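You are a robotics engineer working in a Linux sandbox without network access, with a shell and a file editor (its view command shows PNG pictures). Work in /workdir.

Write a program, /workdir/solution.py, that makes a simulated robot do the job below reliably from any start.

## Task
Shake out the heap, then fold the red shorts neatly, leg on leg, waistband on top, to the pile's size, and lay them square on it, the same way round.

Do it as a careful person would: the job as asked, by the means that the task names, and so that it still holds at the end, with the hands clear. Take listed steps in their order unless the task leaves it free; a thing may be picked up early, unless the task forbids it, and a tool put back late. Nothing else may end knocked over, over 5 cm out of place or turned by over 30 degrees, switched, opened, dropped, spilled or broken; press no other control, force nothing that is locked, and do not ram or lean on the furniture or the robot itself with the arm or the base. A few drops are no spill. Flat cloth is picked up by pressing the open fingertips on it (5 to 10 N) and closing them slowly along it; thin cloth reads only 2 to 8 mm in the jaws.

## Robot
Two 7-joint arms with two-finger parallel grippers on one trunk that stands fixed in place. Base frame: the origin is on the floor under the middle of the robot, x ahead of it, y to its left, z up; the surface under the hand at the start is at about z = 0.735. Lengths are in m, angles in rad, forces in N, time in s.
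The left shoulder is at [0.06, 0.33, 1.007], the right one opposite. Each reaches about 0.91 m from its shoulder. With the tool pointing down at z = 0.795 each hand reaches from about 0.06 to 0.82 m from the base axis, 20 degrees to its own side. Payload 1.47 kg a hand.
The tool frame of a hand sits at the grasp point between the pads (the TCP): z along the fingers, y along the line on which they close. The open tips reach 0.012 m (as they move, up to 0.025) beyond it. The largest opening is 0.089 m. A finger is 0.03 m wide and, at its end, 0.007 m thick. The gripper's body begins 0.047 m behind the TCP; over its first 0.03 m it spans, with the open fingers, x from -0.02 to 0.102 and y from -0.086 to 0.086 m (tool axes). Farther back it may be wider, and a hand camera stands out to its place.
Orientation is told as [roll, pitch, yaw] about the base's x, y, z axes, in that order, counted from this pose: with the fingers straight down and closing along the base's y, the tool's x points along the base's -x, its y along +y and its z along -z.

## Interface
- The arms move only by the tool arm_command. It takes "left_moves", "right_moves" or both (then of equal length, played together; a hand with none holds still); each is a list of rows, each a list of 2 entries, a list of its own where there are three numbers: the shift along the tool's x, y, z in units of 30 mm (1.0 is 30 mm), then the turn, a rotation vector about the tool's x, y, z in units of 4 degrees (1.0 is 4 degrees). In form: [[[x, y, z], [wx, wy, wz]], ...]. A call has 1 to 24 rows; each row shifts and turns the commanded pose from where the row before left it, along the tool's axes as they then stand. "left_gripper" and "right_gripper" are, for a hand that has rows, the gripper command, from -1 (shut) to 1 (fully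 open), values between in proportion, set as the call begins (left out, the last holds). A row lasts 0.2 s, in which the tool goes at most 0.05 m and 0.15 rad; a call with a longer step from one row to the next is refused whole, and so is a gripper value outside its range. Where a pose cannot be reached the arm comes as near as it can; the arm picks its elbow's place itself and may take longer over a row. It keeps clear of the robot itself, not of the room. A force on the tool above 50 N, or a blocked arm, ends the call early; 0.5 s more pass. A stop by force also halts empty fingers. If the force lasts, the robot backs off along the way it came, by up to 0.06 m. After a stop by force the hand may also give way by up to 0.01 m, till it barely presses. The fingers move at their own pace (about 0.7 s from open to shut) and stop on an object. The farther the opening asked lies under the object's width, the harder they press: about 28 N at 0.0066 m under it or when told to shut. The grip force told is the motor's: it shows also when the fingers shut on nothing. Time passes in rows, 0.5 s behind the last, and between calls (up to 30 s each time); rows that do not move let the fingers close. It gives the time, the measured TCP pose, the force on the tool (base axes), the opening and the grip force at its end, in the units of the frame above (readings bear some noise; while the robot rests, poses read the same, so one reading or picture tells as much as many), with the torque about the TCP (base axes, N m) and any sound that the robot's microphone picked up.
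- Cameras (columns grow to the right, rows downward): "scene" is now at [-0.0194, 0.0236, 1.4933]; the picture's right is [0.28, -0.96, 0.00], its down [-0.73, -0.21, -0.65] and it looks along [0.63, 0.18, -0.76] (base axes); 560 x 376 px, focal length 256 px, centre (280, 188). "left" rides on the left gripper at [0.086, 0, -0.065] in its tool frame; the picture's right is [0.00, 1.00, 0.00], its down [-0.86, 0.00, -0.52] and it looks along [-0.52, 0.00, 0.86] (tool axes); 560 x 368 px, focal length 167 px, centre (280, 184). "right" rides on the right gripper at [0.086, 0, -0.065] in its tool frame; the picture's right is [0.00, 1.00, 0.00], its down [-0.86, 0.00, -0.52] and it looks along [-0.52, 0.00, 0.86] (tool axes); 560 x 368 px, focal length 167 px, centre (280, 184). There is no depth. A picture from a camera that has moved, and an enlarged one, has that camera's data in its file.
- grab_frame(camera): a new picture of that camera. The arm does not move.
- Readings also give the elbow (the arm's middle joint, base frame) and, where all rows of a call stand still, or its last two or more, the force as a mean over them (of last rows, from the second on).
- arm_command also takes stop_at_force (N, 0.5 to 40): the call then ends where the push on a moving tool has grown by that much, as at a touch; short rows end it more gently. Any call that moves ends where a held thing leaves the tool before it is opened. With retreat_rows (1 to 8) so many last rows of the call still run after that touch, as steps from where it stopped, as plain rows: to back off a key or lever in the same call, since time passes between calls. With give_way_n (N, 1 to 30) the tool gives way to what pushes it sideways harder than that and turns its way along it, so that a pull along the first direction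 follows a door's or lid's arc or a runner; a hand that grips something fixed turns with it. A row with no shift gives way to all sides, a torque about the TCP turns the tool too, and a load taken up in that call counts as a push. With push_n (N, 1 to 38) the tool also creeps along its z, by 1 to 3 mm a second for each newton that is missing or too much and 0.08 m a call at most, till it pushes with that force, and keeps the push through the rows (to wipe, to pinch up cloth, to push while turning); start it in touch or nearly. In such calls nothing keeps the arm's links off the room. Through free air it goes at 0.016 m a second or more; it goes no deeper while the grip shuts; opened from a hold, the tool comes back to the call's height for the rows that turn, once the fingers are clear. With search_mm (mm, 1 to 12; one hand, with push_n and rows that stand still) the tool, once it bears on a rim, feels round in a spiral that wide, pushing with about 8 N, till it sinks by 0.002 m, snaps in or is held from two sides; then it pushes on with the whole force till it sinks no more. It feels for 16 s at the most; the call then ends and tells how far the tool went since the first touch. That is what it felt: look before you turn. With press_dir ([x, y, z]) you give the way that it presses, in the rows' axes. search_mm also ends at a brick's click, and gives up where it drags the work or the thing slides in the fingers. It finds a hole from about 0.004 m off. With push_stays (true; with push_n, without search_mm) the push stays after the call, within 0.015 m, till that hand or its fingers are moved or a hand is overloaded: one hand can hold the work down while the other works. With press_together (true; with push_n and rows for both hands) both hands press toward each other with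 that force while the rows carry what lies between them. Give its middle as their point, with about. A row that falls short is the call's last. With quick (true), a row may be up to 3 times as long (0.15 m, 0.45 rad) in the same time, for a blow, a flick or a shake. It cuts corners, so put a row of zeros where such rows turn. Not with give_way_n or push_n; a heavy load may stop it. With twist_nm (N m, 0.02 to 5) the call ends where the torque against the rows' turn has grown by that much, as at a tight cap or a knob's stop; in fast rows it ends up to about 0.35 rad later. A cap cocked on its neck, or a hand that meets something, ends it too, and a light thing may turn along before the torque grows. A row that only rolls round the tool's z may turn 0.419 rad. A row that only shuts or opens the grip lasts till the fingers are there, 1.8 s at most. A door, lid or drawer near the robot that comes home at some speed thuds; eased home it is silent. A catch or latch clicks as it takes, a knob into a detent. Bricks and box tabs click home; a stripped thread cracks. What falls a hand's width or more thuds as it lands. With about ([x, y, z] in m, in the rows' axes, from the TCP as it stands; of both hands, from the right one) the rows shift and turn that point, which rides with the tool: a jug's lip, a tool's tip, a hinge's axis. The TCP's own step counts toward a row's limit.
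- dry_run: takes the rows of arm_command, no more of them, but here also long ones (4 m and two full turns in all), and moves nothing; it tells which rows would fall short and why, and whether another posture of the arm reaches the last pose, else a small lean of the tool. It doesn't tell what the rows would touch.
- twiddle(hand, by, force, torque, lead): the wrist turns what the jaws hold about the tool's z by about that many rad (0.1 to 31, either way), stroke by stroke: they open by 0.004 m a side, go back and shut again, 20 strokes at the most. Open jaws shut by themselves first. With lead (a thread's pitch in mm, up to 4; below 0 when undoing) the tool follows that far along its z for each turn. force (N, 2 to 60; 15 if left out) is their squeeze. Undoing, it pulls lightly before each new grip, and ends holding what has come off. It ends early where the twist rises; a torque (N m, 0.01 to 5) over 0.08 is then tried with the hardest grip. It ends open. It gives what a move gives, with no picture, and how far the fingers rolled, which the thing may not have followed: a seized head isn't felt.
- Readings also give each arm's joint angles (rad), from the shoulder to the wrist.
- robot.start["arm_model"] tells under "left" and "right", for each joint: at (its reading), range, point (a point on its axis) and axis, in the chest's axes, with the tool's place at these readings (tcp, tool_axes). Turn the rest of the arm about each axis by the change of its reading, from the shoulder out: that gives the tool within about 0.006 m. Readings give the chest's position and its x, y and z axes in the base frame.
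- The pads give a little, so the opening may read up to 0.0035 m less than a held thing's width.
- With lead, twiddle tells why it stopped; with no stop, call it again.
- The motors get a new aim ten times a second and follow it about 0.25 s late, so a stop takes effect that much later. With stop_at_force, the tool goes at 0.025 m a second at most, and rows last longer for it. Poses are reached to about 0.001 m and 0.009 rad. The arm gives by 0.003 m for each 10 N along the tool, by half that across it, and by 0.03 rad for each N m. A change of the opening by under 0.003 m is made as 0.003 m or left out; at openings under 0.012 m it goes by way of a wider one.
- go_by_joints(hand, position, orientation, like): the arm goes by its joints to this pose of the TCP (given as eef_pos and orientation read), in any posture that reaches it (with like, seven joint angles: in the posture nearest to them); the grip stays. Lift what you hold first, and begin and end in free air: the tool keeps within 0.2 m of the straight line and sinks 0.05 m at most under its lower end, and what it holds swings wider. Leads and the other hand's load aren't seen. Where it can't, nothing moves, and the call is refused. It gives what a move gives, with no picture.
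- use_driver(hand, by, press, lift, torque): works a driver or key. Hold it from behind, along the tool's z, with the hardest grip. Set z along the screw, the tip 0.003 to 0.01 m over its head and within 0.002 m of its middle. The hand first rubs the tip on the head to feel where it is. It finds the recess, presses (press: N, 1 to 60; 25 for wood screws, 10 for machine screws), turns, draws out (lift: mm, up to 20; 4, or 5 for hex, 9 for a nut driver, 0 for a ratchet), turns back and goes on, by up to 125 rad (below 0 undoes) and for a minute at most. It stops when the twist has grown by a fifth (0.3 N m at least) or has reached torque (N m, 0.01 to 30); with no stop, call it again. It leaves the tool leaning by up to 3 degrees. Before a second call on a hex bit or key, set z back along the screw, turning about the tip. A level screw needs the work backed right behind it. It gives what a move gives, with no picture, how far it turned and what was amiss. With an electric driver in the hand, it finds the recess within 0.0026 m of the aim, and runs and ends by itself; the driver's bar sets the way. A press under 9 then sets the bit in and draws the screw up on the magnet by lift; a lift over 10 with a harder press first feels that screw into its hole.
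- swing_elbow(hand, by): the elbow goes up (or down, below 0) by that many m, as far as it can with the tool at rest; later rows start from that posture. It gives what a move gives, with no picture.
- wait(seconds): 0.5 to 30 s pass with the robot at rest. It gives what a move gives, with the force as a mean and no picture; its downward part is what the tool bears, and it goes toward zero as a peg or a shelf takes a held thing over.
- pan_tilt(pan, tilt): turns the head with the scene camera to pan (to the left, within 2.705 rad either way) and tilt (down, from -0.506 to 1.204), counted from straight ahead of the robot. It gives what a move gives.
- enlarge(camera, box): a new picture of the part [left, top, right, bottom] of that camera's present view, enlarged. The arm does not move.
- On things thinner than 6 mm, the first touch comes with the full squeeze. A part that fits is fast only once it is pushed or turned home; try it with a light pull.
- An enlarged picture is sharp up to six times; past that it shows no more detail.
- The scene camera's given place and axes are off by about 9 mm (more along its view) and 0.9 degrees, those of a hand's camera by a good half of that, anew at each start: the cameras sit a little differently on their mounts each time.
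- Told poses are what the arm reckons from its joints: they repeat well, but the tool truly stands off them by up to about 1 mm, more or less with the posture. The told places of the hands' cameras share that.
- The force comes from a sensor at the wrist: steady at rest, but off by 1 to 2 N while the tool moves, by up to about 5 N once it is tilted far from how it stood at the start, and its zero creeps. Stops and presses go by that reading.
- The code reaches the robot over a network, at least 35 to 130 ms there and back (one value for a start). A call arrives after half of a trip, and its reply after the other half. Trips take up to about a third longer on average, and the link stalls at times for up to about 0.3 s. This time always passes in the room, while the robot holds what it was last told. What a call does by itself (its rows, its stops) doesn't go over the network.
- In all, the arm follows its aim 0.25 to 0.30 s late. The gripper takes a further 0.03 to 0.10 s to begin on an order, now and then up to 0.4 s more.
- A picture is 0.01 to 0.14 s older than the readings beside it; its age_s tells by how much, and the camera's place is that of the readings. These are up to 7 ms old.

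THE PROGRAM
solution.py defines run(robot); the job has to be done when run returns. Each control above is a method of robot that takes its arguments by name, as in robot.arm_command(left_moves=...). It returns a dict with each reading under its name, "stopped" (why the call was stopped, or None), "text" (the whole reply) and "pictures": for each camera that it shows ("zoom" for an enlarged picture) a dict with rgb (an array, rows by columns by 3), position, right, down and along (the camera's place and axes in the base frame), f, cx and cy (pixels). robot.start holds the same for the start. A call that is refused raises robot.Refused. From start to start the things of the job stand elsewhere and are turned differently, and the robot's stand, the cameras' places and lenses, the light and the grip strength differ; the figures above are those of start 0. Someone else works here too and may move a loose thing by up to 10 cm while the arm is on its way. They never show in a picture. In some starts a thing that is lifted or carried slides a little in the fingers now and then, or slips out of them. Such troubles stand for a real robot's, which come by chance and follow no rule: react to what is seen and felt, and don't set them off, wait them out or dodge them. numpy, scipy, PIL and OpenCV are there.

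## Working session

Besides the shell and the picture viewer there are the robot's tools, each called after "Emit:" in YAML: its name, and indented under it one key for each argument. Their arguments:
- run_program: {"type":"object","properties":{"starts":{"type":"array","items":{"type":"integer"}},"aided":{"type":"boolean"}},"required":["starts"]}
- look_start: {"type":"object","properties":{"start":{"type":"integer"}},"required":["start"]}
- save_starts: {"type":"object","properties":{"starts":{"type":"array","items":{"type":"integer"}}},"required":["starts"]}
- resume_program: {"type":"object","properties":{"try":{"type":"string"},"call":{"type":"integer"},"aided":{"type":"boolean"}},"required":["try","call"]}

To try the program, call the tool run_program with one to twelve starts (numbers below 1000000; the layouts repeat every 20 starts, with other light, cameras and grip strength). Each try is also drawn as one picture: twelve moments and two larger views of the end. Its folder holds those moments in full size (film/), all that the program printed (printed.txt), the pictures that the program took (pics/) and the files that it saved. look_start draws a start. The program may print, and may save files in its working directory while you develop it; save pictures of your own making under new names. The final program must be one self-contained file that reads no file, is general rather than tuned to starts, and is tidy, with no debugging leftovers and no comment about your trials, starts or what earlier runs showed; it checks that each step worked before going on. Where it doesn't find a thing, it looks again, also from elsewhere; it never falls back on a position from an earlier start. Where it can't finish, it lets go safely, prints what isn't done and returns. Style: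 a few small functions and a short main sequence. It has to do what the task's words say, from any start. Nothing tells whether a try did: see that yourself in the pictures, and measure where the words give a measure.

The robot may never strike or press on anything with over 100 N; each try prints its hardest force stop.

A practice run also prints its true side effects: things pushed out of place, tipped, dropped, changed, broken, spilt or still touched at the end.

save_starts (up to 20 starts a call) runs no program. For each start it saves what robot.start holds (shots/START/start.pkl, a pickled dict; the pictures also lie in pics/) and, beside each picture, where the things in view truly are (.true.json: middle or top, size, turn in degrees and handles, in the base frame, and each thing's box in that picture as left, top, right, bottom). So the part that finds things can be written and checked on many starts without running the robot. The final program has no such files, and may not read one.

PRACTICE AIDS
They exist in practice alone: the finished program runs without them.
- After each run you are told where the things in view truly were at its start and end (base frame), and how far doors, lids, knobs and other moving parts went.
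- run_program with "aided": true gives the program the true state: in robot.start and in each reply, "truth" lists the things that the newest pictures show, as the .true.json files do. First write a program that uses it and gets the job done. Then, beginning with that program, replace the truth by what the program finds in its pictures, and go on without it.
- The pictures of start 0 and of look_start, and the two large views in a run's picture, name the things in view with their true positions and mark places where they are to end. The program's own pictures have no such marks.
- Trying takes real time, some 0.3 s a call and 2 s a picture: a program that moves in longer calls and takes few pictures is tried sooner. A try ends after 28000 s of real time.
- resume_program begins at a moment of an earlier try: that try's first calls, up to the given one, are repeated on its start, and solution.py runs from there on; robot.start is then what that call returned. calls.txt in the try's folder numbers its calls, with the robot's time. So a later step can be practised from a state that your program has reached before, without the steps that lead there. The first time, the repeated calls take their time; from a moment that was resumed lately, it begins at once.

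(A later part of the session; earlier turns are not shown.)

```bash
cd /workdir && ls && wc -l *.py && cat core.py
```

```text
__pycache__
big.py
build.sh
core.py
core_006.py
dev.py
geo.py
layouts.pkl
lib0.py
lib1.py
m.txt
m0.txt
m1.txt
mock.py
mont.py
pics
qh.py
runs
shots
showlooks.py
sl.py
solution.py
sq.py
start0
t_a.py
t_cal.py
t_lay.py
t_table.py
t_vis.py
variant.py
view
vis1.py
    15 big.py
   566 core.py
   554 core_006.py
    80 dev.py
    17 geo.py
    53 lib0.py
   109 lib1.py
    95 mock.py
    15 mont.py
     7 qh.py
    16 showlooks.py
    21 sl.py
   650 solution.py
    10 sq.py
    13 t_a.py
    43 t_cal.py
    18 t_lay.py
    10 t_table.py
    15 t_vis.py
     3 variant.py
    32 vis1.py
  2342 total
"""Shake out the red shorts, fold them leg on leg and crosswise, and lay them on their pile."""
import itertools

import cv2
import numpy as np
from scipy.optimize import least_squares
from scipy.spatial.transform import Rotation

HANDS = ("left", "right")
SIDE = {"left": 1, "right": -1}
SHOULDER = {hand: np.array([0.06, 0.33 * SIDE[hand], 1.007]) for hand in HANDS}
TABLE, PILE_TOP = 0.735, 0.767
LENGTH, HALF_WAIST, HALF_HEM, FOLD = 0.465, 0.19, 0.29, 0.268
OPEN, SHUT = 0.3, -1.0


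class Setback(Exception):
    """A step did not work out."""


def require(condition, otherwise):
    if not condition:
        raise Setback(otherwise)


def heading(angle):
    return np.array([np.cos(angle), np.sin(angle)])


def bearing(vector):
    return np.arctan2(vector[1], vector[0])


def wrap(angle, middle=0.0):
    return (angle - middle + np.pi) % (2 * np.pi) - np.pi + middle


# Arms. A pose is [x, y, z, yaw, lean along x, lean along y]; at yaw 0 the hand's camera is on the far side.

def attitude(pose):
    return Rotation.from_rotvec([pose[5], -pose[4], 0]) * Rotation.from_euler("xz", [np.pi, pose[3]])


def overreach(hand, poses, shortest=0.28, longest=0.61):
    """How far the wrist would lie outside the shell round the shoulder that it can reach."""
    tilt = np.linalg.norm(poses[:, 4:], axis=1, keepdims=True)
    axis = np.hstack([poses[:, 4:] * np.sinc(tilt / np.pi), -np.cos(tilt)])
    wrist = poses[:, :3] - 0.247 * axis - SHOULDER[hand]
    along = (wrist * axis).sum(1)
    span = np.hypot(along, np.linalg.norm(np.cross(wrist, axis), axis=1) - 0.076)
    return np.maximum(span - longest, shortest - span).clip(0)


LEANS = np.array([[0, 0, 0, 0, a, b] for a in np.arange(-60, 61) for b in np.arange(-60, 61)]) * 0.03


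def within_reach(hand, pose):
    """The pose, leaned by as little as brings it within reach."""
    if overreach(hand, pose[None], 0.21, 0.63)[0] == 0 and pose[2] < TABLE + 0.16:
        return pose
    poses = pose + LEANS
    return poses[np.argmin(np.linalg.norm(LEANS, axis=1) + 60 * overreach(hand, poses))]


def pinch_pose(hand, z, spot, yaw, slack, lean=0.0):
    """A pose with both fingertips level at spot, turned from yaw by at most slack."""
    turn, tilt = (a.ravel() for a in np.meshgrid(np.linspace(-slack, slack, 21), np.arange(-0.45, 0.86, 0.05)))
    poses = np.array([[*spot, z, yaw + a, *(b * heading(yaw + a))] for a, b in zip(turn, tilt)])
    miss = overreach(hand, poses, 0.215, 0.628) + (abs(poses[:, 3] - bearing(spot - SHOULDER[hand][:2])) > 2.8)
    best = np.argmin(abs(turn) + 0.8 * abs(tilt - lean) + 100 * miss)
    require(miss[best] < 0.008, "the cloth lies out of reach")
    return poses[best]


class Arms:
    def __init__(self, robot):
        self.robot, self.now, self.holding = robot, robot.start, set()

    def place(self, hand):
        return np.array(self.now[hand + "_eef_pos"])

    def axes(self, hand):
        return Rotation.from_euler("xyz", self.now[hand + "_orientation"]) * Rotation.from_euler("y", np.pi)

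    def pose(self, hand):
        place, finger = self.place(hand), self.axes(hand).apply([0, 0, 1])
        lean = np.arccos(np.clip(-finger[2], -1, 1)) * heading(bearing(finger))
        yaw = bearing((Rotation.from_rotvec([-lean[1], lean[0], 0]) * self.axes(hand)).apply([1, 0, 0]))
        wound = bearing(place - SHOULDER[hand]) + SIDE[hand] * self.now[hand + "_joint angles"][6]
        return np.array([*place, wrap(yaw, wound), *lean])

    def raised(self, hand, by):
        return self.pose(hand) + [0, 0, by, 0, 0, 0]

    def width(self):
        return np.linalg.norm(self.place("left") - self.place("right"))

    def send(self, rows, grip=None, **options):
        """One call with these rows for each hand; notes any cloth that has left the fingers."""
        for hand in rows:
            options[hand + "_moves"] = rows[hand]
            if grip is not None:
                options[hand + "_gripper"] = float(grip)
        self.now = self.robot.arm_command(**options)
        lost = {hand for hand in self.holding if self.now[hand + "_opening"] < 0.001}
        self.holding -= lost
        require(not lost, "the cloth slipped from the fingers")

    def stay(self, hands, rows=1, **options):
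        self.send({hand: [[[0, 0, 0], [0, 0, 0]]] * rows for hand in hands}, **options)

    def trace(self, ways, step):
        """Poses for each hand, one a row, along straight lines through the waypoints."""
        hands = list(ways[0])
        goal = np.array([self.pose(hand) for hand in hands])
        path = [goal]
        for way in ways:
            start, goal = goal, np.array([way[hand] for hand in hands], float)
            for coarse in between(start, goal, step, 0.12):
                leaned = np.array([within_reach(hand, pose) for hand, pose in zip(hands, coarse)])
                path += between(path[-1], leaned, 0.048, 0.145)
        return {hand: [poses[i] for poses in path[1:]] for i, hand in enumerate(hands)}

    def rows(self, hand, poses):
        place, axes, rows = self.place(hand), self.axes(hand), []
        for pose in poses:
            shift, turn = axes.inv().apply(pose[:3] - place), (axes.inv() * attitude(pose)).as_rotvec()
            shift *= min(1, 0.0495 / max(np.linalg.norm(shift), 1e-9))
            turn *= min(1, 0.149 / max(np.linalg.norm(turn), 1e-9))
            rows.append([(shift / 0.03).tolist(), (turn / np.radians(4)).tolist()])
            place, axes = place + axes.apply(shift), axes * Rotation.from_rotvec(turn)
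        return rows

    def move(self, *ways, step=0.045, **options):
        """Go through the waypoints, each {hand: pose}, and make sure of having arrived."""
        path = self.trace(ways, step)
        for first in range(0, len(next(iter(path.values()))), 24):
            part = {hand: poses[first:first + 24] for hand, poses in path.items()}
            self.send({hand: self.rows(hand, poses) for hand, poses in part.items()}, **options)
            if "stop_at_force" in options and self.now["stopped"]:
                return
            require(all(np.linalg.norm(self.place(hand) - poses[-1][:3]) < 0.03 for hand, poses in part.items()),
                    "an arm did not get through")

    def shake(self, by):
        rows = {}
        for hand in self.holding:
            shift, rest = self.axes(hand).inv().apply(by) / 0.03, [0, 0, 0]
            rows[hand] = [[shift.tolist(), rest], [rest, rest], [(-shift).tolist(), rest], [rest, rest]] * 2
        self.send(rows, quick=True)

    def pinch(self, spots, opening=OPEN, floor=TABLE):
        """Press the open fingertips on the cloth and close them along it; spots: {hand: (place, yaw, slack)}."""
        poses = {hand: pinch_pose(hand, floor + 0.024, *spot) for hand, spot in spots.items()}
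        above = {hand: pose + [0, 0, 0.11, 0, 0, 0] for hand, pose in poses.items()}
        near = {hand: pose - [*attitude(pose).apply([0, 0, 0.011]), 0, 0, 0] for hand, pose in poses.items()}
        self.move({hand: self.raised(hand, max(0, floor + 0.13 - self.place(hand)[2])) for hand in poses},
                  above, near, grip=opening)
        for _ in range(3):
            self.stay(poses, 6, push_n=7)
            if all(self.now[hand + "_wrist_force"][2] > 3.5 for hand in poses):
                break
        for grip in ((opening + SHUT) / 2, SHUT):
            self.stay(poses, grip=grip, push_n=7)
        self.holding |= {hand for hand in poses if self.now[hand + "_opening"] > 0.001}
        require(self.holding >= set(poses), "the fingers missed the cloth")

    def let_go(self, hands, opening=OPEN):
        self.holding -= set(hands)
        self.stay(hands, grip=opening)

    def park(self, hands=HANDS):
        """Take empty hands up and out of the head camera's view."""
        self.move({hand: self.raised(hand, max(0, 0.9 - self.place(hand)[2])) for hand in hands},
                  {hand: [0.33, 0.6 * SIDE[hand], 1.02, 0, 0, 0] for hand in hands}, grip=OPEN)


def between(start, goal, step, turn):
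    """Even steps from start to goal, for several poses at once."""
    change = goal - start
    turning = abs(change[:, 3]) + np.linalg.norm(change[:, 4:], axis=1)
    count = int(np.ceil(max(np.linalg.norm(change[:, :3], axis=1).max() / step, turning.max() / turn) - 1e-6))
    return [start + change * (k + 1) / max(count, 1) for k in range(max(count, 1))]


# Pictures. Masks are maps of the table seen from straight above.

CELL = 0.0025
MAP_Y, MAP_X = np.meshgrid(0.9 - CELL * np.arange(720), 1.1 - CELL * np.arange(400))


def project(camera, points):
    ray = np.asarray(points, float) - camera["position"]
    across = np.stack([ray @ camera["right"], ray @ camera["down"]], -1)
    return [camera["cx"], camera["cy"]] + camera["f"] * across / (ray @ camera["along"])[..., None]


def corrected(camera, error):
    turn = Rotation.from_rotvec(error[3:]).as_matrix()
    return dict(camera, position=camera["position"] + error[:3],
                **{axis: turn @ camera[axis] for axis in ("right", "down", "along")})


def from_above(camera, z):
    pixel = project(camera, np.dstack([MAP_X, MAP_Y, np.full_like(MAP_X, z)])).astype(np.float32) - 0.5
    return cv2.remap(cv2.GaussianBlur(camera["rgb"], (0, 0), 0.7), pixel, None, cv2.INTER_LINEAR).astype(np.float32)


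def disc(radius):
    return cv2.getStructuringElement(cv2.MORPH_ELLIPSE, (2 * round(radius / CELL) + 1,) * 2)


def red(top):
    mask = ((top[..., 1] < 0.58 * top[..., 0]) & (top[..., 2] < 0.7 * top[..., 0]) & (top[..., 0] > 25)).astype(np.uint8)
    return cv2.morphologyEx(cv2.morphologyEx(mask, cv2.MORPH_CLOSE, disc(0.003)), cv2.MORPH_OPEN, disc(0.005))


def patches(mask, least):
    """The connected parts of at least that area, largest first."""
    _, labels, stats, _ = cv2.connectedComponentsWithStats(mask)
    return [(labels == i).astype(np.uint8) for i in 1 + np.argsort(-stats[1:, 4]) if stats[i, 4] * CELL ** 2 >= least]


def points(mask):
    return np.column_stack([MAP_X[mask > 0], MAP_Y[mask > 0]])


def filled(polygon):
    cells = np.round(([0.9, 1.1] - np.asarray(polygon)[:, ::-1]) / CELL * 16).astype(np.int32)
    return cv2.fillPoly(np.zeros(MAP_X.shape, np.uint8), [cells], 1, shift=4)


def corner(mask, angle):
    """The mask's farthest tip in that direction, and the direction from it into the cloth."""
    cloth = points(mask)
    out = cloth @ heading(angle)
    tip = cloth[out > out.max() - 0.004].mean(0)
    return tip, bearing(cloth[np.linalg.norm(cloth - tip, axis=1) < 0.06].mean(0) - tip)


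def table_outline(top):
    cloth = red(top) & (abs(MAP_Y) < 0.6)
    ring = cv2.dilate(cloth, disc(0.06)) > cv2.dilate(cloth, disc(0.025))
    smooth = cv2.GaussianBlur(top, (0, 0), 1.5) + 1
    colour = np.dstack([smooth[..., 1:] / smooth[..., :1], np.log(smooth[..., 0])])
    wood = (abs(colour - np.median(colour[ring], 0)) < [0.06, 0.11, 0.4]).all(-1).astype(np.uint8)
    tops = patches(cv2.morphologyEx(wood, cv2.MORPH_OPEN, disc(0.015)) | cloth, 0.1)
    require(tops, "the table is not in view")
    return cv2.convexHull(points(tops[0]).astype(np.float32))[:, 0]


def finger_end(pixels, direction, depth):
    """How far the pixels reach in that direction, and where the middle of their end lies across it."""
    along, across = pixels @ direction, pixels @ [-direction[1], direction[0]]
    end = across[along > along.max() - depth]
    return np.array([along.max(), (end.min() + end.max()) / 2])


def fingertip_misfit(picture, place, axes):
    """A function of the camera's error: how far the shut fingertips are seen from where they are."""
    at, scale = project(picture, place), picture["f"] / np.linalg.norm(place - picture["position"])
    direction = heading(bearing(project(picture, place + axes.apply([0, 0, 0.01])) - at))
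    rgb = cv2.GaussianBlur(picture["rgb"], (0, 0), 1.2).astype(float)
    dark = (rgb.max(-1) < 0.5 * np.percentile(rgb[..., 0], 70)) & (np.ptp(rgb, axis=-1) < 0.25 * rgb.max(-1) + 4)
    dark = cv2.morphologyEx(dark.astype(np.uint8), cv2.MORPH_OPEN, np.ones((7, 7)))
    count, labels, stats, middles = cv2.connectedComponentsWithStats(dark)
    large = [i for i in range(1, count) if stats[i, 4] > (0.02 * scale) ** 2]
    if not large:
        return lambda error: np.zeros(2)
    finger = min(large, key=lambda i: np.linalg.norm(middles[i] - at + 0.015 * scale * direction))
    seen = finger_end(np.argwhere(labels == finger)[:, ::-1] + 0.5, direction, 0.018 * scale)
    tips = place + axes.apply(list(itertools.product((-0.015, 0.015), (-0.007, 0.007), (0.012, 0.022))))
    return lambda error: (finger_end(project(corrected(picture, error), tips), direction, 0.018 * scale) - seen) / scale


class Scene:
    """What the head camera tells about the table, the pile and the shorts."""

    def __init__(self, robot, arms):
        self.robot, self.error = robot, np.zeros(6)
        robot.pan_tilt(pan=0.1, tilt=0.9)
        self.camera = robot.grab_frame(camera="scene")["pictures"]["scene"]
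        self.calibrate(arms)
        arms.park()
        self.survey()

    def zoom(self, low, high):
        box = np.clip([*low, *high], 0, self.camera["rgb"].shape[1::-1] * 2).astype(int).tolist()
        return corrected(self.robot.enlarge(camera="scene", box=box)["pictures"]["zoom"], self.error)

    def calibrate(self, arms):
        """Find how the camera sits on its mount by showing it the fingertips."""
        misfits = []
        for left, right in (([0.45, 0.42, 0.91], [0.42, -0.02, 0.93]), ([0.62, 0.2, 0.93], [0.6, -0.2, 0.91]),
                            ([0.42, 0.1, 0.93], [0.42, -0.42, 0.91])):
            arms.move({"left": [*left, -1.1, 0.4, -0.8], "right": [*right, 1.1, 0.4, 0.8]}, grip=SHUT)
            for hand in HANDS:
                at = project(self.camera, arms.place(hand) + arms.axes(hand).apply([0, 0, 0.01]))
                misfits.append(fingertip_misfit(self.zoom(at - [47, 31], at + [47, 31]), arms.place(hand), arms.axes(hand)))
        self.error = least_squares(
            lambda error: np.concatenate([error[:3] / 0.006, error[3:] / 0.01] + [f(error) / 0.0015 for f in misfits]),
            np.zeros(6), loss="soft_l1").x

    def survey(self):
        """Find the table and, as the right one of the two red things on it, the pile."""
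        top = from_above(corrected(self.robot.grab_frame(camera="scene")["pictures"]["scene"], self.error), TABLE)
        outline = table_outline(top)
        self.table, self.near, self.left = filled(outline), outline[:, 0].min(), outline[:, 1].max()
        things = patches(red(top) & self.table, 0.01)[:2]
        require(len(things) == 2, "the heap and the pile are not both in view")
        self.pile = min(things, key=lambda thing: points(thing)[:, 1].mean())
        self.pile_left = points(self.pile)[:, 1].max()
        self.measure_pile()

    def view(self, low, high):
        pixels = project(self.camera, [[x, y, TABLE] for x in (low[0], high[0]) for y in (low[1], high[1])])
        return self.zoom(pixels.min(0), pixels.max(0))

    def measure_pile(self):
        """The middle of the pile's folded edge, and the direction from there to its waistband."""
        pile = points(self.pile)
        picture = self.view(pile.min(0) - 0.05, pile.max(0) + 0.05)
        found = patches(red(from_above(picture, TABLE + 0.005)) & red(from_above(picture, PILE_TOP)), 0.02)
        footprint = points(max(found, key=lambda part: (part & self.pile).sum()))
        self.pile_angle = np.radians((cv2.minAreaRect(footprint.astype(np.float32))[2] + 45) % 90 - 45 + 2.3)
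        ahead, left = heading(self.pile_angle), heading(self.pile_angle + np.pi / 2)
        self.pile_corner = (footprint @ ahead).min() * ahead + (footprint @ left).max() * left

    def shorts(self, heights=(0.005,)):
        """The mask of the shorts, as far as they are red when taken to lie at each of these heights."""
        picture = self.view([self.near - 0.02, self.pile_left - 0.1], [self.near + 0.62, self.left])
        mask = self.table & ~cv2.dilate(self.pile, disc(0.01))
        for height in heights:
            mask &= red(from_above(picture, TABLE + height))
        found = patches(mask, 0.005)
        require(found, "the shorts are not in view")
        return found[0]


# The job.

def grasp_heap(arms, scene):
    heap = scene.shorts((0.005, 0.04))
    depth = cv2.distanceTransform(heap, cv2.DIST_L2, 5)
    spot = points(depth > 0.9 * depth.max())
    spot = spot[np.argmin(np.linalg.norm(spot - spot.mean(0), axis=1))]
    pose = pinch_pose("left", TABLE + 0.075, spot, bearing(spot - SHOULDER["left"][:2]), 0.5)
    arms.move({"left": pose + [0, 0, 0.13, 0, 0, 0]}, {"left": pose}, grip=0.4)
    arms.stay(["left"], grip=SHUT)
    if arms.now["left_opening"] > 0.001:
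        arms.holding.add("left")
    else:
        arms.pinch({"left": (spot, pose[3], 0.5)})


def drag_out(arms, scene):
    """Let the shorts hang from the left hand, shake them and draw them out along the table; gives their far tip."""
    x, end = max(scene.near + 0.19, 0.42), min(scene.left - 0.05, scene.pile_left + 0.72)
    arms.move({"left": arms.raised("left", 0.15)}, {"left": [x, end - 0.64, 1.4, 0, 0.5, -0.6]})
    arms.shake([0, 0, -0.07])
    arms.move({"left": [x, end - 0.61, 1.36, 0, 0.4, -0.6]}, {"left": [x, end, TABLE + 0.05, 0, 0, -0.3]})
    return corner(scene.shorts(), -np.pi / 2)


def at_tip(tip, inward, inset=0.018, slack=1.0):
    """Where and how to pinch a tip of cloth: with the fingers closing across it."""
    return tip + inset * heading(inward), wrap(2 * inward) / 2, slack


def across_tip(tip, inward, inset=0.018, slack=1.0):
    return tip + inset * heading(inward), wrap(2 * (inward + np.pi / 2)) / 2, slack


def pair(middle, z, across, width, yaws, lean=0.0, rise=0.0, inward=0.0):
    """Both hands a width apart, the left one in the direction across and higher by rise.

    The fingers point away from their shoulders by lean and toward each other by inward."""
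    poses = {}
    for hand in HANDS:
        out = SIDE[hand] * heading(across)
        spot = middle + width / 2 * out
        tilt = lean * heading(bearing(spot - SHOULDER[hand][:2])) - inward * out
        poses[hand] = np.array([*spot, z + SIDE[hand] * rise / 2, yaws[hand], *tilt])
    return poses


def shake_taut(arms, middle, z, across, yaws, **stance):
    """Lift the shorts by both hands, draw the held edge taut and shake them; gives the hands' level distance."""
    width = np.sqrt(max(arms.width() ** 2 - stance.get("rise", 0) ** 2, 0.03)) - 0.015
    arms.move({hand: arms.raised(hand, 0.1) for hand in HANDS}, pair(middle, z, across, width, yaws, **stance))
    arms.move({hand: arms.pose(hand) + [*(0.16 * SIDE[hand] * heading(across)), 0, 0, 0, 0] for hand in HANDS},
              stop_at_force=4)
    require(arms.now["stopped"], "the cloth does not come taut")
    width = np.linalg.norm((arms.place("left") - arms.place("right"))[:2]) - 0.015
    arms.move(pair(middle, z, across, width, yaws, **stance))
    arms.shake([0, 0, -0.07])
    return width


def spread(arms, scene):
    """Shake the shorts between both hands and, if these are far apart, lay them out toward the robot."""
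    yaws = {hand: arms.pose(hand)[3] for hand in HANDS}
    end = np.array([scene.near + 0.05, min(scene.pile_left + 0.35, scene.left - 0.33)])
    width = shake_taut(arms, end + [0.22, -0.05], TABLE + 0.5, np.pi / 2, yaws, lean=0.9, inward=0.5)
    if width < 0.53:
        return None
    arms.move(pair(end + [0.42, -0.08], TABLE + 0.44, np.pi / 2, width, yaws, 1.0, inward=0.5),
              pair(end, TABLE + 0.04, np.pi / 2, width, yaws, 0.0, inward=0.5))
    return scene.shorts()


def reachable(hand, spot):
    return np.linalg.norm(spot - SHOULDER[hand][:2]) < 0.83


def unfold(arms, scene):
    """Regrasp the trailing tip until the hands hold both hem corners; gives the waist corners that then show."""
    grasp_heap(arms, scene)
    for lay in range(12):
        if "right" not in arms.holding:
            tip, inward = drag_out(arms, scene)
            hand = "right" if lay and np.linalg.norm(tip - arms.place("left")[:2]) > 0.56 else "left"
        else:
            cloth = spread(arms, scene)
            if cloth is None:
                arms.let_go(["right"])
                arms.park(["right"])
                continue
            waist = {hand: corner(cloth, 0.45 * SIDE[hand]) for hand in HANDS}
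            depths = [waist[hand][0][0] - arms.place(hand)[0] for hand in HANDS]
            if min(depths) > 0.22 and 0.26 < np.linalg.norm(waist["left"][0] - waist["right"][0]) < 0.42:
                return waist
            tip, inward = corner(cloth, 0)
            hand = min(HANDS, key=lambda hand: abs(arms.place(hand)[1] - tip[1]))
            if max(depths) < 0.32 or not reachable(hand, tip):
                arms.let_go(HANDS)
                arms.park(["right"])
                hand = "left"
                if max(depths) >= 0.32:
                    tip, inward = corner(scene.shorts(), -2.0)
        if hand in arms.holding:
            arms.let_go([hand])
        arms.pinch({hand: across_tip(tip, inward, slack=1.57)})
    raise Setback("the shorts stay tangled")


def lay_corner(arms, source, target):
    """Fold one corner over onto another."""
    spot, _, _ = at_tip(*source, inset=V["inset"])
    way = target[0] - source[0]
    arms.pinch({"left": (spot, wrap(2 * (bearing(way) + V["ridge"])) / 2, 1.2)}, opening=V["opening"])
    start = arms.pose("left")
    goal = np.array([*(target[0] + 0.006 * heading(target[1])), TABLE + 0.035, start[3], 0, 0])
    arc = [start + (goal - start) * part + [0, 0, height, 0, 0, 0] for part, height in ((0.1, 0.07), (0.45, 0.15), (0.9, 0.06), (1, 0))]
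    arms.move(*({"left": pose} for pose in arc), step=0.035)
    arms.let_go(["left"], -0.2)


def double_corners(arms, scene, waist):
    """Lay waist corner on waist corner and hem corner on hem corner, and take hold of both pairs."""
    arms.move({"right": arms.pose("right") + [0, 0.05, 0, 0, 0, 0]})
    arms.let_go(HANDS)
    arms.park(["right"])
    lay_corner(arms, waist["left"], waist["right"])
    arms.park(["left"])
    cloth = scene.shorts()
    hem = corner(cloth, -2.0)
    lay_corner(arms, corner(cloth, 2.0), hem)
    seam = bearing(waist["right"][0] - hem[0])
    arms.pinch({"left": (hem[0] + 0.026 * heading(hem[1]), seam, 0.4)}, opening=0.5)
    spot = waist["right"][0] + 0.026 * heading(waist["right"][1])
    arms.move({"left": arms.raised("left", 0.06)}, {"left": [*(spot + 0.36 * heading(2.45)), TABLE + 0.14, seam - 0.6, 0, -0.5]})
    arms.pinch({"right": (spot, seam, 0.6)}, opening=0.5)


def lay_doubled(arms, scene):
    """Shake the shorts out by both side seams at once and lay them down leg on leg, the waistband on the right."""
    flare = HALF_HEM - HALF_WAIST
    for turn in np.arange(-1.1, -1.6, -0.05):
        ahead, left = heading(turn), heading(turn + np.pi / 2)
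        hem = np.array([scene.near + 0.05, scene.pile_left + 0.05 - (flare * left + LENGTH * ahead)[1]])
        if np.linalg.norm(hem + (HALF_HEM + 0.03) * left + LENGTH * ahead - SHOULDER["right"][:2]) < 0.86:
            break
    yaws, across, middle = {hand: turn for hand in HANDS}, turn + np.pi, hem + LENGTH / 2 * ahead
    width = shake_taut(arms, middle + 0.18 * left, TABLE + 0.37, across, yaws, rise=flare, lean=0.6)
    slant, seam = np.arctan2(flare, width), np.hypot(width, flare)
    arms.move(pair(middle + (HALF_HEM + 0.04) * left, TABLE + 0.28, across, width, yaws, 0.8, flare),
              pair(middle + (HALF_HEM + 0.02) * left, TABLE + 0.24, across, width, yaws, 0.8, flare),
              pair(middle + 0.1 * left, TABLE + 0.06, across + 0.85 * slant, seam, yaws, 0.45, 0.02),
              pair(middle + flare / 2 * left, TABLE + 0.035, across + slant, seam, yaws, 0.45), step=0.035)
    arms.let_go(HANDS, -0.2)
    arms.park()
    return turn


def folded_piece(scene, turn):
    """The shorts folded leg on leg: their points, and the direction along their folded edge to the waistband."""
    cloth = points(scene.shorts((0.003, 0.015)))
    along, across = cloth @ heading(turn), cloth @ heading(turn + np.pi / 2)
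    stations = along.max() - np.arange(0.06, 0.25, 0.01)
    return cloth, turn + np.arctan(np.polyfit(stations, [across[abs(along - s) < 0.004].max() for s in stations], 1)[0])


def fold_onto_pile(arms, scene, turn):
    """Pick the shorts up along the crosswise fold and draw them onto the pile, waistband on top."""
    cloth, angle = folded_piece(scene, turn)
    require(0.42 < np.ptp(cloth @ heading(angle)) < 0.52, "the shorts do not lie leg on leg")
    scene.measure_pile()
    ahead, left = heading(angle), heading(angle + np.pi / 2)
    fold = np.percentile(cloth @ ahead, 99.5) - FOLD
    edge = cloth[abs(cloth @ ahead - fold) < 0.01] @ left
    ends = {"left": edge.max() - 0.018, "right": edge.min() + 0.02}
    arms.pinch({hand: (fold * ahead + ends[hand] * left, angle - SIDE[hand] * np.pi / 2, 0.4, {"left": 0.1, "right": 0.6}[hand]) for hand in HANDS},
               floor=TABLE + 0.004)
    width, final, grips = arms.width(), scene.pile_angle, {hand: arms.pose(hand)[3] - angle for hand in HANDS}

    def line(middle, z, direction, lean, inward=0.1):
        yaws = {hand: direction + grips[hand] for hand in HANDS}
        return pair(middle, z, direction + np.pi / 2, width, yaws, lean, inward=inward)

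    start = (arms.place("left") + arms.place("right"))[:2] / 2
    goal = scene.pile_corner - (0.024 + width / 2) * heading(final + np.pi / 2) + 0.015 * heading(final)
    over = goal + 0.25 * heading(final)
    out = over + width / 2 * heading(final + np.pi / 2) - SHOULDER["left"][:2]
    over -= max(0, np.linalg.norm(out) - 0.875) * heading(bearing(out))
    arms.move(line(start, TABLE + 0.12, angle, 0.25, 0.35), line(start + [0.02, -0.08], PILE_TOP + 0.27, angle + 0.6 * (final - angle), 0.45, 0.3),
              line(over, PILE_TOP + 0.3, final, 0.7), step=0.035)
    arms.stay(HANDS, 4)
    arms.move(line(over, PILE_TOP + 0.275, final, 0.7), line(goal + 0.03 * heading(final), PILE_TOP + 0.07, final, 0.45),
              line(goal, PILE_TOP + 0.04, final, 0.45), step=0.025)
    arms.let_go(HANDS, -0.3)
    arms.move(line(goal - 0.04 * heading(final), PILE_TOP + 0.09, final, 0.3))
    arms.park()
    scene.measure_pile()


def recover(arms, scene):
    """Put down whatever is still held in the middle of the free table and take the hands away."""
    if len(arms.holding) == 2:
        arms.let_go(["right"])
    idle = [hand for hand in HANDS if hand not in arms.holding]
    arms.park(idle)
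    for hand in list(arms.holding):
        x, y = scene.near + 0.27, scene.pile_left + 0.24
        arms.move({hand: arms.raised(hand, max(0, 1.0 - arms.place(hand)[2]))}, {hand: [x, y, 1.35, 0, 0, 0]},
                  {hand: [x, y, TABLE + 0.15, 0, 0, 0]})
        arms.let_go([hand])
        arms.park([hand])


def run(robot):
    arms = Arms(robot)
    scene = Scene(robot, arms)
    for attempt in range(ATTEMPTS):
        try:
            if attempt:
                recover(arms, scene)
            double_corners(arms, scene, unfold(arms, scene))
            fold_onto_pile(arms, scene, lay_doubled(arms, scene))
            return
        except Setback as setback:
            print("Starting over:", setback)


ATTEMPTS = 3
V = dict(inset=0.015, ridge=np.pi / 2, opening=0.1)
```

```bash
cd /workdir && cat dev.py variant.py build.sh mock.py sl.py big.py sq.py
```

```text
# ---- development wrapper ----
import inspect as _inspect, pickle as _pickle, time as _time, traceback as _tb
_LOG = open('log.txt', 'w'); _T0 = _time.time(); _S = dict(n=0, k=0, truth=None, t=0)
def _log(*a):
    print(*a, file=_LOG, flush=True)
class _Over(Exception): pass
class _Proxy:
    def __init__(s, robot): s._r = robot; s.start = robot.start; s.Refused = robot.Refused; _S['truth'] = robot.start.get('truth'); _S['now'] = robot.start
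    def __getattr__(s, name):
        f = getattr(s._r, name)
        def call(**kw):
            tag = '/'.join(x.function for x in _inspect.stack(0)[1:7][::-1] if x.function not in ('run', '_run', 'send', '<module>', 'zoom', 'view', 'wrapped', '_shorts', '_pile') )[-48:]
            if _S['t'] > SIM_LIMIT: raise _Over()
            r = f(**kw); _S['n'] += 1
            if r.get('truth'): _S['truth'] = r['truth']
            if 'left_eef_pos' in r:
                _S['t'] = r['t'] - s.start['t']; _S['now'] = r
                a = Arms(s); a.now = r
                _log(f"#{_S['n']} [{tag}] t={r['t']} w={_time.time()-_T0:.0f}", *[f"{h[0]}:{np.round(a.pose(h),3).tolist()} F={r[h+'_wrist_force']} op={r[h+'_opening']}" for h in HANDS], (r.get('stopped') or '')[:150])
                _log('        q', np.round(r['left_joint angles'], 1).tolist(), np.round(r['right_joint angles'], 1).tolist())
            else: _log(f"#{_S['n']} [{tag}] {name}")
            if name == 'enlarge': _S['zoom'] = r['pictures']['zoom']
            return r
        return call
def _keep(self, name, mask=None):
    _S['k'] += 1
    t = _S['truth'] or []
    for x in t:
        if 'football' in x['name']: _log('     truth', {k: v for k, v in x.items() if k in ('own_corners', 'neck', 'lies_open', 'top_z')})
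    _log('     pile', [(x['centre'], x['yaw']) for x in t if 'folded' in x['name']])
    _pickle.dump(dict(cam=corrected(_S['zoom'], self.error), truth=t, mask=None if mask is None else np.packbits(mask), n=_S['n'],
                      now={k: v for k, v in _S['now'].items() if k not in ('pictures', 'truth', 'text')},
                      scene={k: (np.packbits(v) if k in ('table', 'pile') else v) for k, v in vars(self).items() if k not in ('robot', 'camera')}),
                 open(f"look{_S['k']:02d}_{name}.pkl", 'wb'))
_shorts0, _pile0 = Scene.shorts, Scene.measure_pile
def _shorts(self, *a, **k):
    m = None
    try:
        m = _shorts0(self, *a, **k); return m
    finally: _keep(self, _inspect.stack(0)[1].function, m)
def _pile(self, *a, **k):
    try: return _pile0(self, *a, **k)
    finally: _keep(self, 'pile')
Scene.shorts, Scene.measure_pile = _shorts, _pile
_scene0 = Scene.__init__
def _scene(self, *a): _S['scene'] = self; _scene0(self, *a)
Scene.__init__ = _scene
def _snap(name):
    sc = _S.get('scene')
    if sc is None or not hasattr(sc, 'pile_left'): return
    sc.view([sc.near - 0.02, sc.pile_left - (0.45 if 'onto_pile' in name else 0.1)], [sc.near + 0.62, sc.left]); _keep(sc, name)
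def _after(cls, fn, callers):
    f0 = getattr(cls, fn)
    def wrapped(self, *a, **k):
        who = _inspect.stack(0)[1].function
        if who == 'shake_taut': who = _inspect.stack(0)[2].function
        try: return f0(self, *a, **k)
        finally:
            if who in callers and _S['t'] <= SIM_LIMIT: _snap(f'x_{who}_{fn}')
    setattr(cls, fn, wrapped)
_after(Arms, 'pinch', ('lay_corner', 'double_corners', 'fold_onto_pile'))
_after(Arms, 'let_go', ('lay_corner', 'double_corners', 'lay_doubled', 'fold_onto_pile'))
_after(Arms, 'shake', ('lay_doubled',))
_after(Arms, 'stay', ('fold_onto_pile',))
_KEYS = {(0.355, 0.165): 0, (0.435, 0.158): 1, (0.384, 0.26): 2, (0.425, 0.183): 3, (0.384, 0.079): 4, (0.446, 0.124): 5, (0.467, 0.269): 6, (0.451, 0.103): 7, (0.388, 0.252): 8, (0.404, 0.226): 9, (0.383, 0.081): 10, (0.427, 0.178): 11, (0.442, 0.139): 12, (0.428, 0.175): 13, (0.433, 0.163): 14, (0.431, 0.167): 15, (0.419, 0.195): 16, (0.452, 0.316): 17, (0.405, 0.225): 18, (0.429, 0.173): 19}
def _start_no(robot):
    p = robot.start['left_eef_pos']
    k = min(_KEYS, key=lambda k: abs(k[0] - p[0]) + abs(k[1] - p[1]))
    return _KEYS[k]
_init0 = Setback.__init__
def _init(self, *a): _log('!!! SETBACK', *a); _init0(self, *a)
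Setback.__init__ = _init
_run = run
def run(robot):
    _variant(_start_no(robot))
    try: _run(_Proxy(robot)); print('returned at', _S['t'])
    except _Over: print('time limit')
    except Exception: _log(_tb.format_exc()); print(_tb.format_exc()[-400:])
def _variant(n):
    V.update(ridge=[np.pi / 2, 0.0][n % 2], inset=[0.015, 0.022][n // 2 % 2])
    _log('variant', n, V)
#!/bin/bash
cd /workdir; (cat core.py; echo "SIM_LIMIT = ${1:-330}"; cat variant.py dev.py) > solution.py; python3 -m py_compile solution.py && echo built
"""kinematic stand-in: checks reach, joint limits, link clearance and the program's logic"""
import os, pickle, sys, inspect, numpy as np, cv2
from scipy.spatial.transform import Rotation as R_
import core as C
S0=pickle.load(open('shots/0/start.pkl','rb')); LAY=pickle.load(open('layouts.pkl','rb'))
CH=np.array([0,0,1.007])
def rod(a,t):
    K=np.array([[0,-a[2],a[1]],[a[2],0,-a[0]],[-a[1],a[0],0]]); return np.eye(3)+np.sin(t)*K+(1-np.cos(t))*K@K
class Arm:
    def __init__(s,h):
        m=S0['arm_model'][h]; s.h=h; s.q0=np.array(m['at']); s.P=np.array(m['point'])+CH; s.A=np.array(m['axis']); s.A/=np.linalg.norm(s.A,axis=1)[:,None]
        s.lim=np.array(m['range']); s.t=np.array(m['tcp'])+CH; s.R=R_.from_matrix(np.array(m['tool_axes']).T).as_matrix(); s.q=s.q0.copy()
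    def fk(s,q):
        R=np.eye(3); t=np.zeros(3); P=[];A=[]
        for i in range(7):
            P.append(R@s.P[i]+t); A.append(R@s.A[i]); Q=rod(s.A[i],q[i]-s.q0[i]); t=t+R@(s.P[i]-Q@s.P[i]); R=R@Q
        return R@s.t+t,R@s.R,np.array(P),np.array(A)
    def ik(s,p,R):
        q=s.q.copy()
        for it in range(40):
            x,Q,P,A=s.fk(q); e=np.r_[p-x,0.3*R_.from_matrix(R@Q.T).as_rotvec()]
            if np.linalg.norm(e)<3e-4 and it>3: break
            J=np.vstack([np.cross(A,x-P).T,0.3*A.T]); Ji=J.T@np.linalg.inv(J@J.T+1e-4*np.eye(6))
            d=Ji@e
            if it<3: d+=(np.eye(7)-Ji@J)@(-0.3*q*np.array([0,0,1,0,0.2,0,0]))
            q=np.clip(q+np.clip(d,-0.2,0.2),s.lim[:,0]+0.03,s.lim[:,1]-0.03)
        s.q=q; return np.linalg.norm(e)
    def caps(s):
        x,Q,P,A=s.fk(s.q)
        return [(P[0],P[3],0.06),(P[3],P[4],0.05),(P[4],x-0.247*Q[:,2],0.05),(x-0.247*Q[:,2],x-0.08*Q[:,2],0.045),(x-0.06*Q[:,2]+0.04*Q[:,1],x-0.06*Q[:,2]-0.04*Q[:,1],0.03),(x-0.07*Q[:,2],x-0.07*Q[:,2]+0.08*Q[:,0],0.025)]
U=np.linspace(0,1,12)[:,None]
def cd(a,b): return np.linalg.norm((a[0]+U*(a[1]-a[0]))[:,None]-(b[0]+U*(b[1]-b[0]))[None],axis=-1).min()-a[2]-b[2]
class Robot:
    class Refused(Exception): pass
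    def __init__(s,st,verbose):
        s.a={h:Arm(h) for h in C.HANDS}; s.op={h:0.089 for h in C.HANDS}; s.t=0; s.v=verbose; s.st=st; s.taut=0.66; s.start=s.read(None); s.L=LAY[st]
    def read(s,stop,push=0):
        d=dict(t=s.t,stopped=stop)
        for h,a in s.a.items():
            x,Q,_,_=a.fk(a.q); d[h+'_eef_pos']=x.tolist(); d[h+'_orientation']=R_.from_matrix(Q@np.diag([-1.,1,-1])).as_euler('xyz').tolist()
            d[h+'_opening']=s.op[h]; d[h+'_wrist_force']=[0,0,push]; d[h+'_joint angles']=a.q.tolist()
        return d
    def arm_command(s,**k):
        tag='/'.join(x.function for x in inspect.stack(0)[2:6][::-1] if x.function not in('run','move','<module>','main'))
        hs=[h for h in C.HANDS if h+'_moves' in k]; n=len(k[hs[0]+'_moves']); assert 1<=n<=24 and all(len(k[h+'_moves'])==n for h in hs)
        cur={h:s.a[h].fk(s.a[h].q)[:2] for h in hs}; f=3 if k.get('quick') else 1; stop=None; worst=dict(err=0,arm=9,body=9,low=9,wall=9,dq=0)
        for i in range(n):
            for h in hs:
                v,w=map(np.array,k[h+'_moves'][i]); v=v*0.03; w=np.radians(4*w)
                assert np.linalg.norm(v)<=0.05*f and np.linalg.norm(w)<=0.15*f,(v,w)
                p,Q=cur[h]; cur[h]=(p+Q@v,Q@R_.from_rotvec(w).as_matrix()); q=s.a[h].q.copy()
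                worst['err']=max(worst['err'],s.a[h].ik(*cur[h])); worst['dq']=max(worst['dq'],abs(q-s.a[h].q).max())
            cl,cr=s.a['left'].caps(),s.a['right'].caps()
            worst['arm']=min(worst['arm'],min(cd(a,b) for a in cl for b in cr))
            body=[(np.array([0.06,y,0.7]),np.array([0.06,y,1.0]),0.065) for y in(0.33,-0.33)]+[(np.array([-0.05,0,1.0]),np.array([-0.05,0,1.5]),0.06)]
            worst['body']=min(worst['body'],min(cd(a,b) for a in cl[2:]+cr[2:] for b in body))
            worst['low']=min(worst['low'],min(min(a[0][2],a[1][2])-a[2]-0.735 for a in cl[1:]+cr[1:]))
            worst['wall']=min(worst['wall'],s.L['x0']+0.65-max(max(cur[h][0][0]+0.025 for h in hs),max(max(a[0][0],a[1][0])+a[2] for a in cl+cr)))
            s.t+=0.2
            if 'stop_at_force' in k and np.linalg.norm(cur['left'][0]-cur['right'][0])>s.taut-0.04: stop='asked'; break
        s.t+=0.6
        for h in hs:
            if h+'_gripper' in k: assert -1<=k[h+'_gripper']<=1; s.op[h]=max(0.004,(k[h+'_gripper']+1)/2*0.089)
        bad=worst['err']>0.005 or worst['arm']<0.03 or worst['body']<0.02 or worst['low']<0.015 or worst['wall']<0.06 or worst['dq']>0.7
        r=s.read(stop,k.get('push_n',0))
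        if bad or s.v:
            A=C.Arms(s); A.now=r
            print(s.st,'BAD' if bad else '   ',f'{s.t:5.1f}',tag,{a:round(float(b),3) for a,b in worst.items()},*[f"{h[0]}{np.round(A.pose(h),2).tolist()} q{np.round(s.a[h].q,1).tolist()}" for h in hs])
        return r
class Scene:
    def __init__(s,robot,arms):
        L=robot.L; s.r=robot; s.arms=arms; s.near=L['x0']; s.left=L['y1']; u=C.heading(L['A']); v=C.heading(L['A']+np.pi/2)
        s.pile_angle=L['A']; s.pile_corner=L['C']-0.133*u+0.161*v; s.pile_left=max(s.pile_corner[1],(s.pile_corner+0.257*u)[1]); s.n={}
        s.pile=C.filled([s.pile_corner,s.pile_corner+0.257*u,s.pile_corner+0.257*u-0.3*v,s.pile_corner-0.3*v]); s.table=C.filled([[s.near,s.left],[s.near+0.65,s.left],[s.near+.65,s.left-1.3],[s.near,s.left-1.3]])
        for left, right in (([0.45, 0.42, 0.91], [0.42, -0.02, 0.93]), ([0.62, 0.2, 0.93], [0.6, -0.2, 0.91]),([0.42, 0.1, 0.93], [0.42, -0.42, 0.91])):
            arms.move({"left": [*left, -1.1, 0.4, -0.8], "right": [*right, 1.1, 0.4, 0.8]}, grip=-1)
        arms.park()
    def measure_pile(s): pass
    def shorts(s,*a,**k):
        f=inspect.stack(0)[1].function; s.n[f]=n=s.n.get(f,0)+1; l=s.arms.place('left')[:2]; r=s.arms.place('right')[:2]; A=np.array
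        if f=='grasp_heap': P=[A([s.near+0.24,s.pile_left+0.2])+0.11*C.heading(a) for a in np.arange(0,6.2,0.3)]
        if f=='drag_out': L=0.45 if n==1 else 0.62; P=[l,l+[0.08,-L+0.08],l+[0,-L],l+[-0.08,-L+0.08]]; s.r.taut=0.66
        if f=='spread':
            P=[l,r+[0.41,0.17],r] if n==1 else [l,l+[0.41,-0.17],r] if n==2 else [l,l+[0.32,-0.16],(l+r)/2+[0.30,0],r+[0.32,0.12],r]; s.r.taut=0.66; s.l,s.rr=l,r
        if f=='unfold': P=[s.l,s.rr+[0.41,0.17],s.rr]
        if f=='double_corners':
            l,r=s.l,s.rr; P=[l+[0.03,-0.1],r+[0.33,0.3],r+[0.33,0.14],r+[0,0.04],(l+r)/2+[0.05,0]]; s.r.taut=0.5
        if f=='folded_piece':
            T=inspect.stack(0)[1].frame.f_locals['turn']; u=C.heading(T); v=C.heading(T+np.pi/2); h=A([s.near+0.04,s.pile_left+0.05-(0.1*v+0.465*u)[1]]); P=[h,h+0.25*v,h+0.29*v+0.19*u,h+0.29*v+0.465*u,h+0.1*v+0.465*u,h+0.02*v+0.2*u]
        return C.filled(P)&s.table
C.Scene=Scene
if __name__=='__main__':
    sts=[int(a) for a in sys.argv[1:]] or range(20)
    for st in sts:
        r=Robot(st,len(sts)==1); C.ATTEMPTS=1; C.VARIANT=int(os.environ.get('V',0)); C.run(r); print(st,'done',round(r.t))
"""montage of the logged looks: sl.py cols scale globs..."""
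import sys,glob,pickle,numpy as np,cv2,geo
from mont import mont
def onplane(c,uv,z):
    uv=np.asarray(uv,float); d=c['along']+(uv[...,:1]-c['cx'])/c['f']*c['right']+(uv[...,1:]-c['cy'])/c['f']*c['down']
    return c['position']+d*((z-c['position'][2])/d[...,2:])
def crop(d,res=0.0025,pile=False):
    s=d['scene']; box=(s['near']-0.08,s['near']+0.64,s['pile_left']-0.12,s['pile_left']+0.86); z=0.74
    if pile:
        c=s['pile_corner']; box=(c[0]-0.14,c[0]+0.40,c[1]-0.48,c[1]+0.255); res=res*0.75; z=0.767
    o=geo.top(d['cam'],*box,res,z=z,grid=0.1)
    t=[t for t in d['truth'] if 'football' in t['name']]
    if t:
        for n,p in zip(['H','h','w','W','n'],t[0]['own_corners']+[t[0]['neck']]):
            q=onplane(d['cam'],geo.project(d['cam'],p),z)
            u=(int((box[3]-q[1])/res),int((box[1]-q[0])/res)); cv2.circle(o,u,2,(0,255,0),-1); cv2.putText(o,n,(u[0]+4,u[1]),0,0.5,(0,255,255),1)
    return o
if __name__=='__main__':
    f=[x for a in sys.argv[3:] for x in sorted(glob.glob(a))]
    if not any('pile' in a for a in sys.argv[3:]): f=[x for x in f if not(('01_pile' in x) or 'grasp_heap' in x)]
    mont([crop(pickle.load(open(x,'rb')),pile=x.endswith('_pile.pkl')) for x in f],int(sys.argv[1]),'view/a.png',float(sys.argv[2]),[x[9:-4].replace('start','').replace('look','') for x in f])
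import pickle,sys,glob,geo,numpy as np,cv2
from mont import mont
from sl import onplane
ims=[];lab=[]
cols=int(sys.argv[1]); res=float(sys.argv[2]); half=float(sys.argv[3])
for f in [x for a in sys.argv[4:] for x in sorted(glob.glob(a))]:
    d=pickle.load(open(f,'rb')); t=[t for t in d['truth'] if 'football' in t['name']]
    if not t: continue
    t=t[0]; P=np.array(t['own_corners']+[t['neck']]); c=np.mean(t['corners'],0); z=0.742 if c[2]<0.76 else 0.775
    box=(c[0]-half,c[0]+half,c[1]-half,c[1]+half)
    o=geo.top(d['cam'],*box,res,z=z,grid=0.05); o=np.clip((o.astype(float)-15)*1.5,0,255).astype(np.uint8)
    for n,p in zip('HhwWn',P):
        q=onplane(d['cam'],geo.project(d['cam'],p),z); u=(int((box[3]-q[1])/res),int((box[1]-q[0])/res)); cv2.circle(o,u,2,(0,255,0),-1); cv2.putText(o,n,(u[0]+4,u[1]),0,0.5,(0,255,255),1)
    ims.append(o); lab.append(f[5:-4].replace('start','').replace('look','')+f" open {t['lies_open']} top {t['top_z']}")
mont(ims,cols,'view/a.png',1.0,lab)
import sys,glob,re
for r in sorted(glob.glob(sys.argv[1]),key=lambda x:int(x.split('start')[-1].split('_')[0])):
    out=[]; t=0
    for l in open(r+'/log.txt'):
        m=re.search(r'\] t=([\d.]+)',l)
        if m: t=float(m.group(1))
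        if l.startswith('!!!'): out.append(f'!{t:.0f}:'+l[12:32].strip())
        m=re.match(r'#(\d+) \[(.*)/shorts\] enlarge',l) or re.match(r'#(\d+) \[(\w*)shorts\] enlarge',l)
        if m: out.append(f"{m.group(2).split('/')[-1][:6]}#{m.group(1)}@{t:.0f}")
    print(r[5:],' '.join(out))
```

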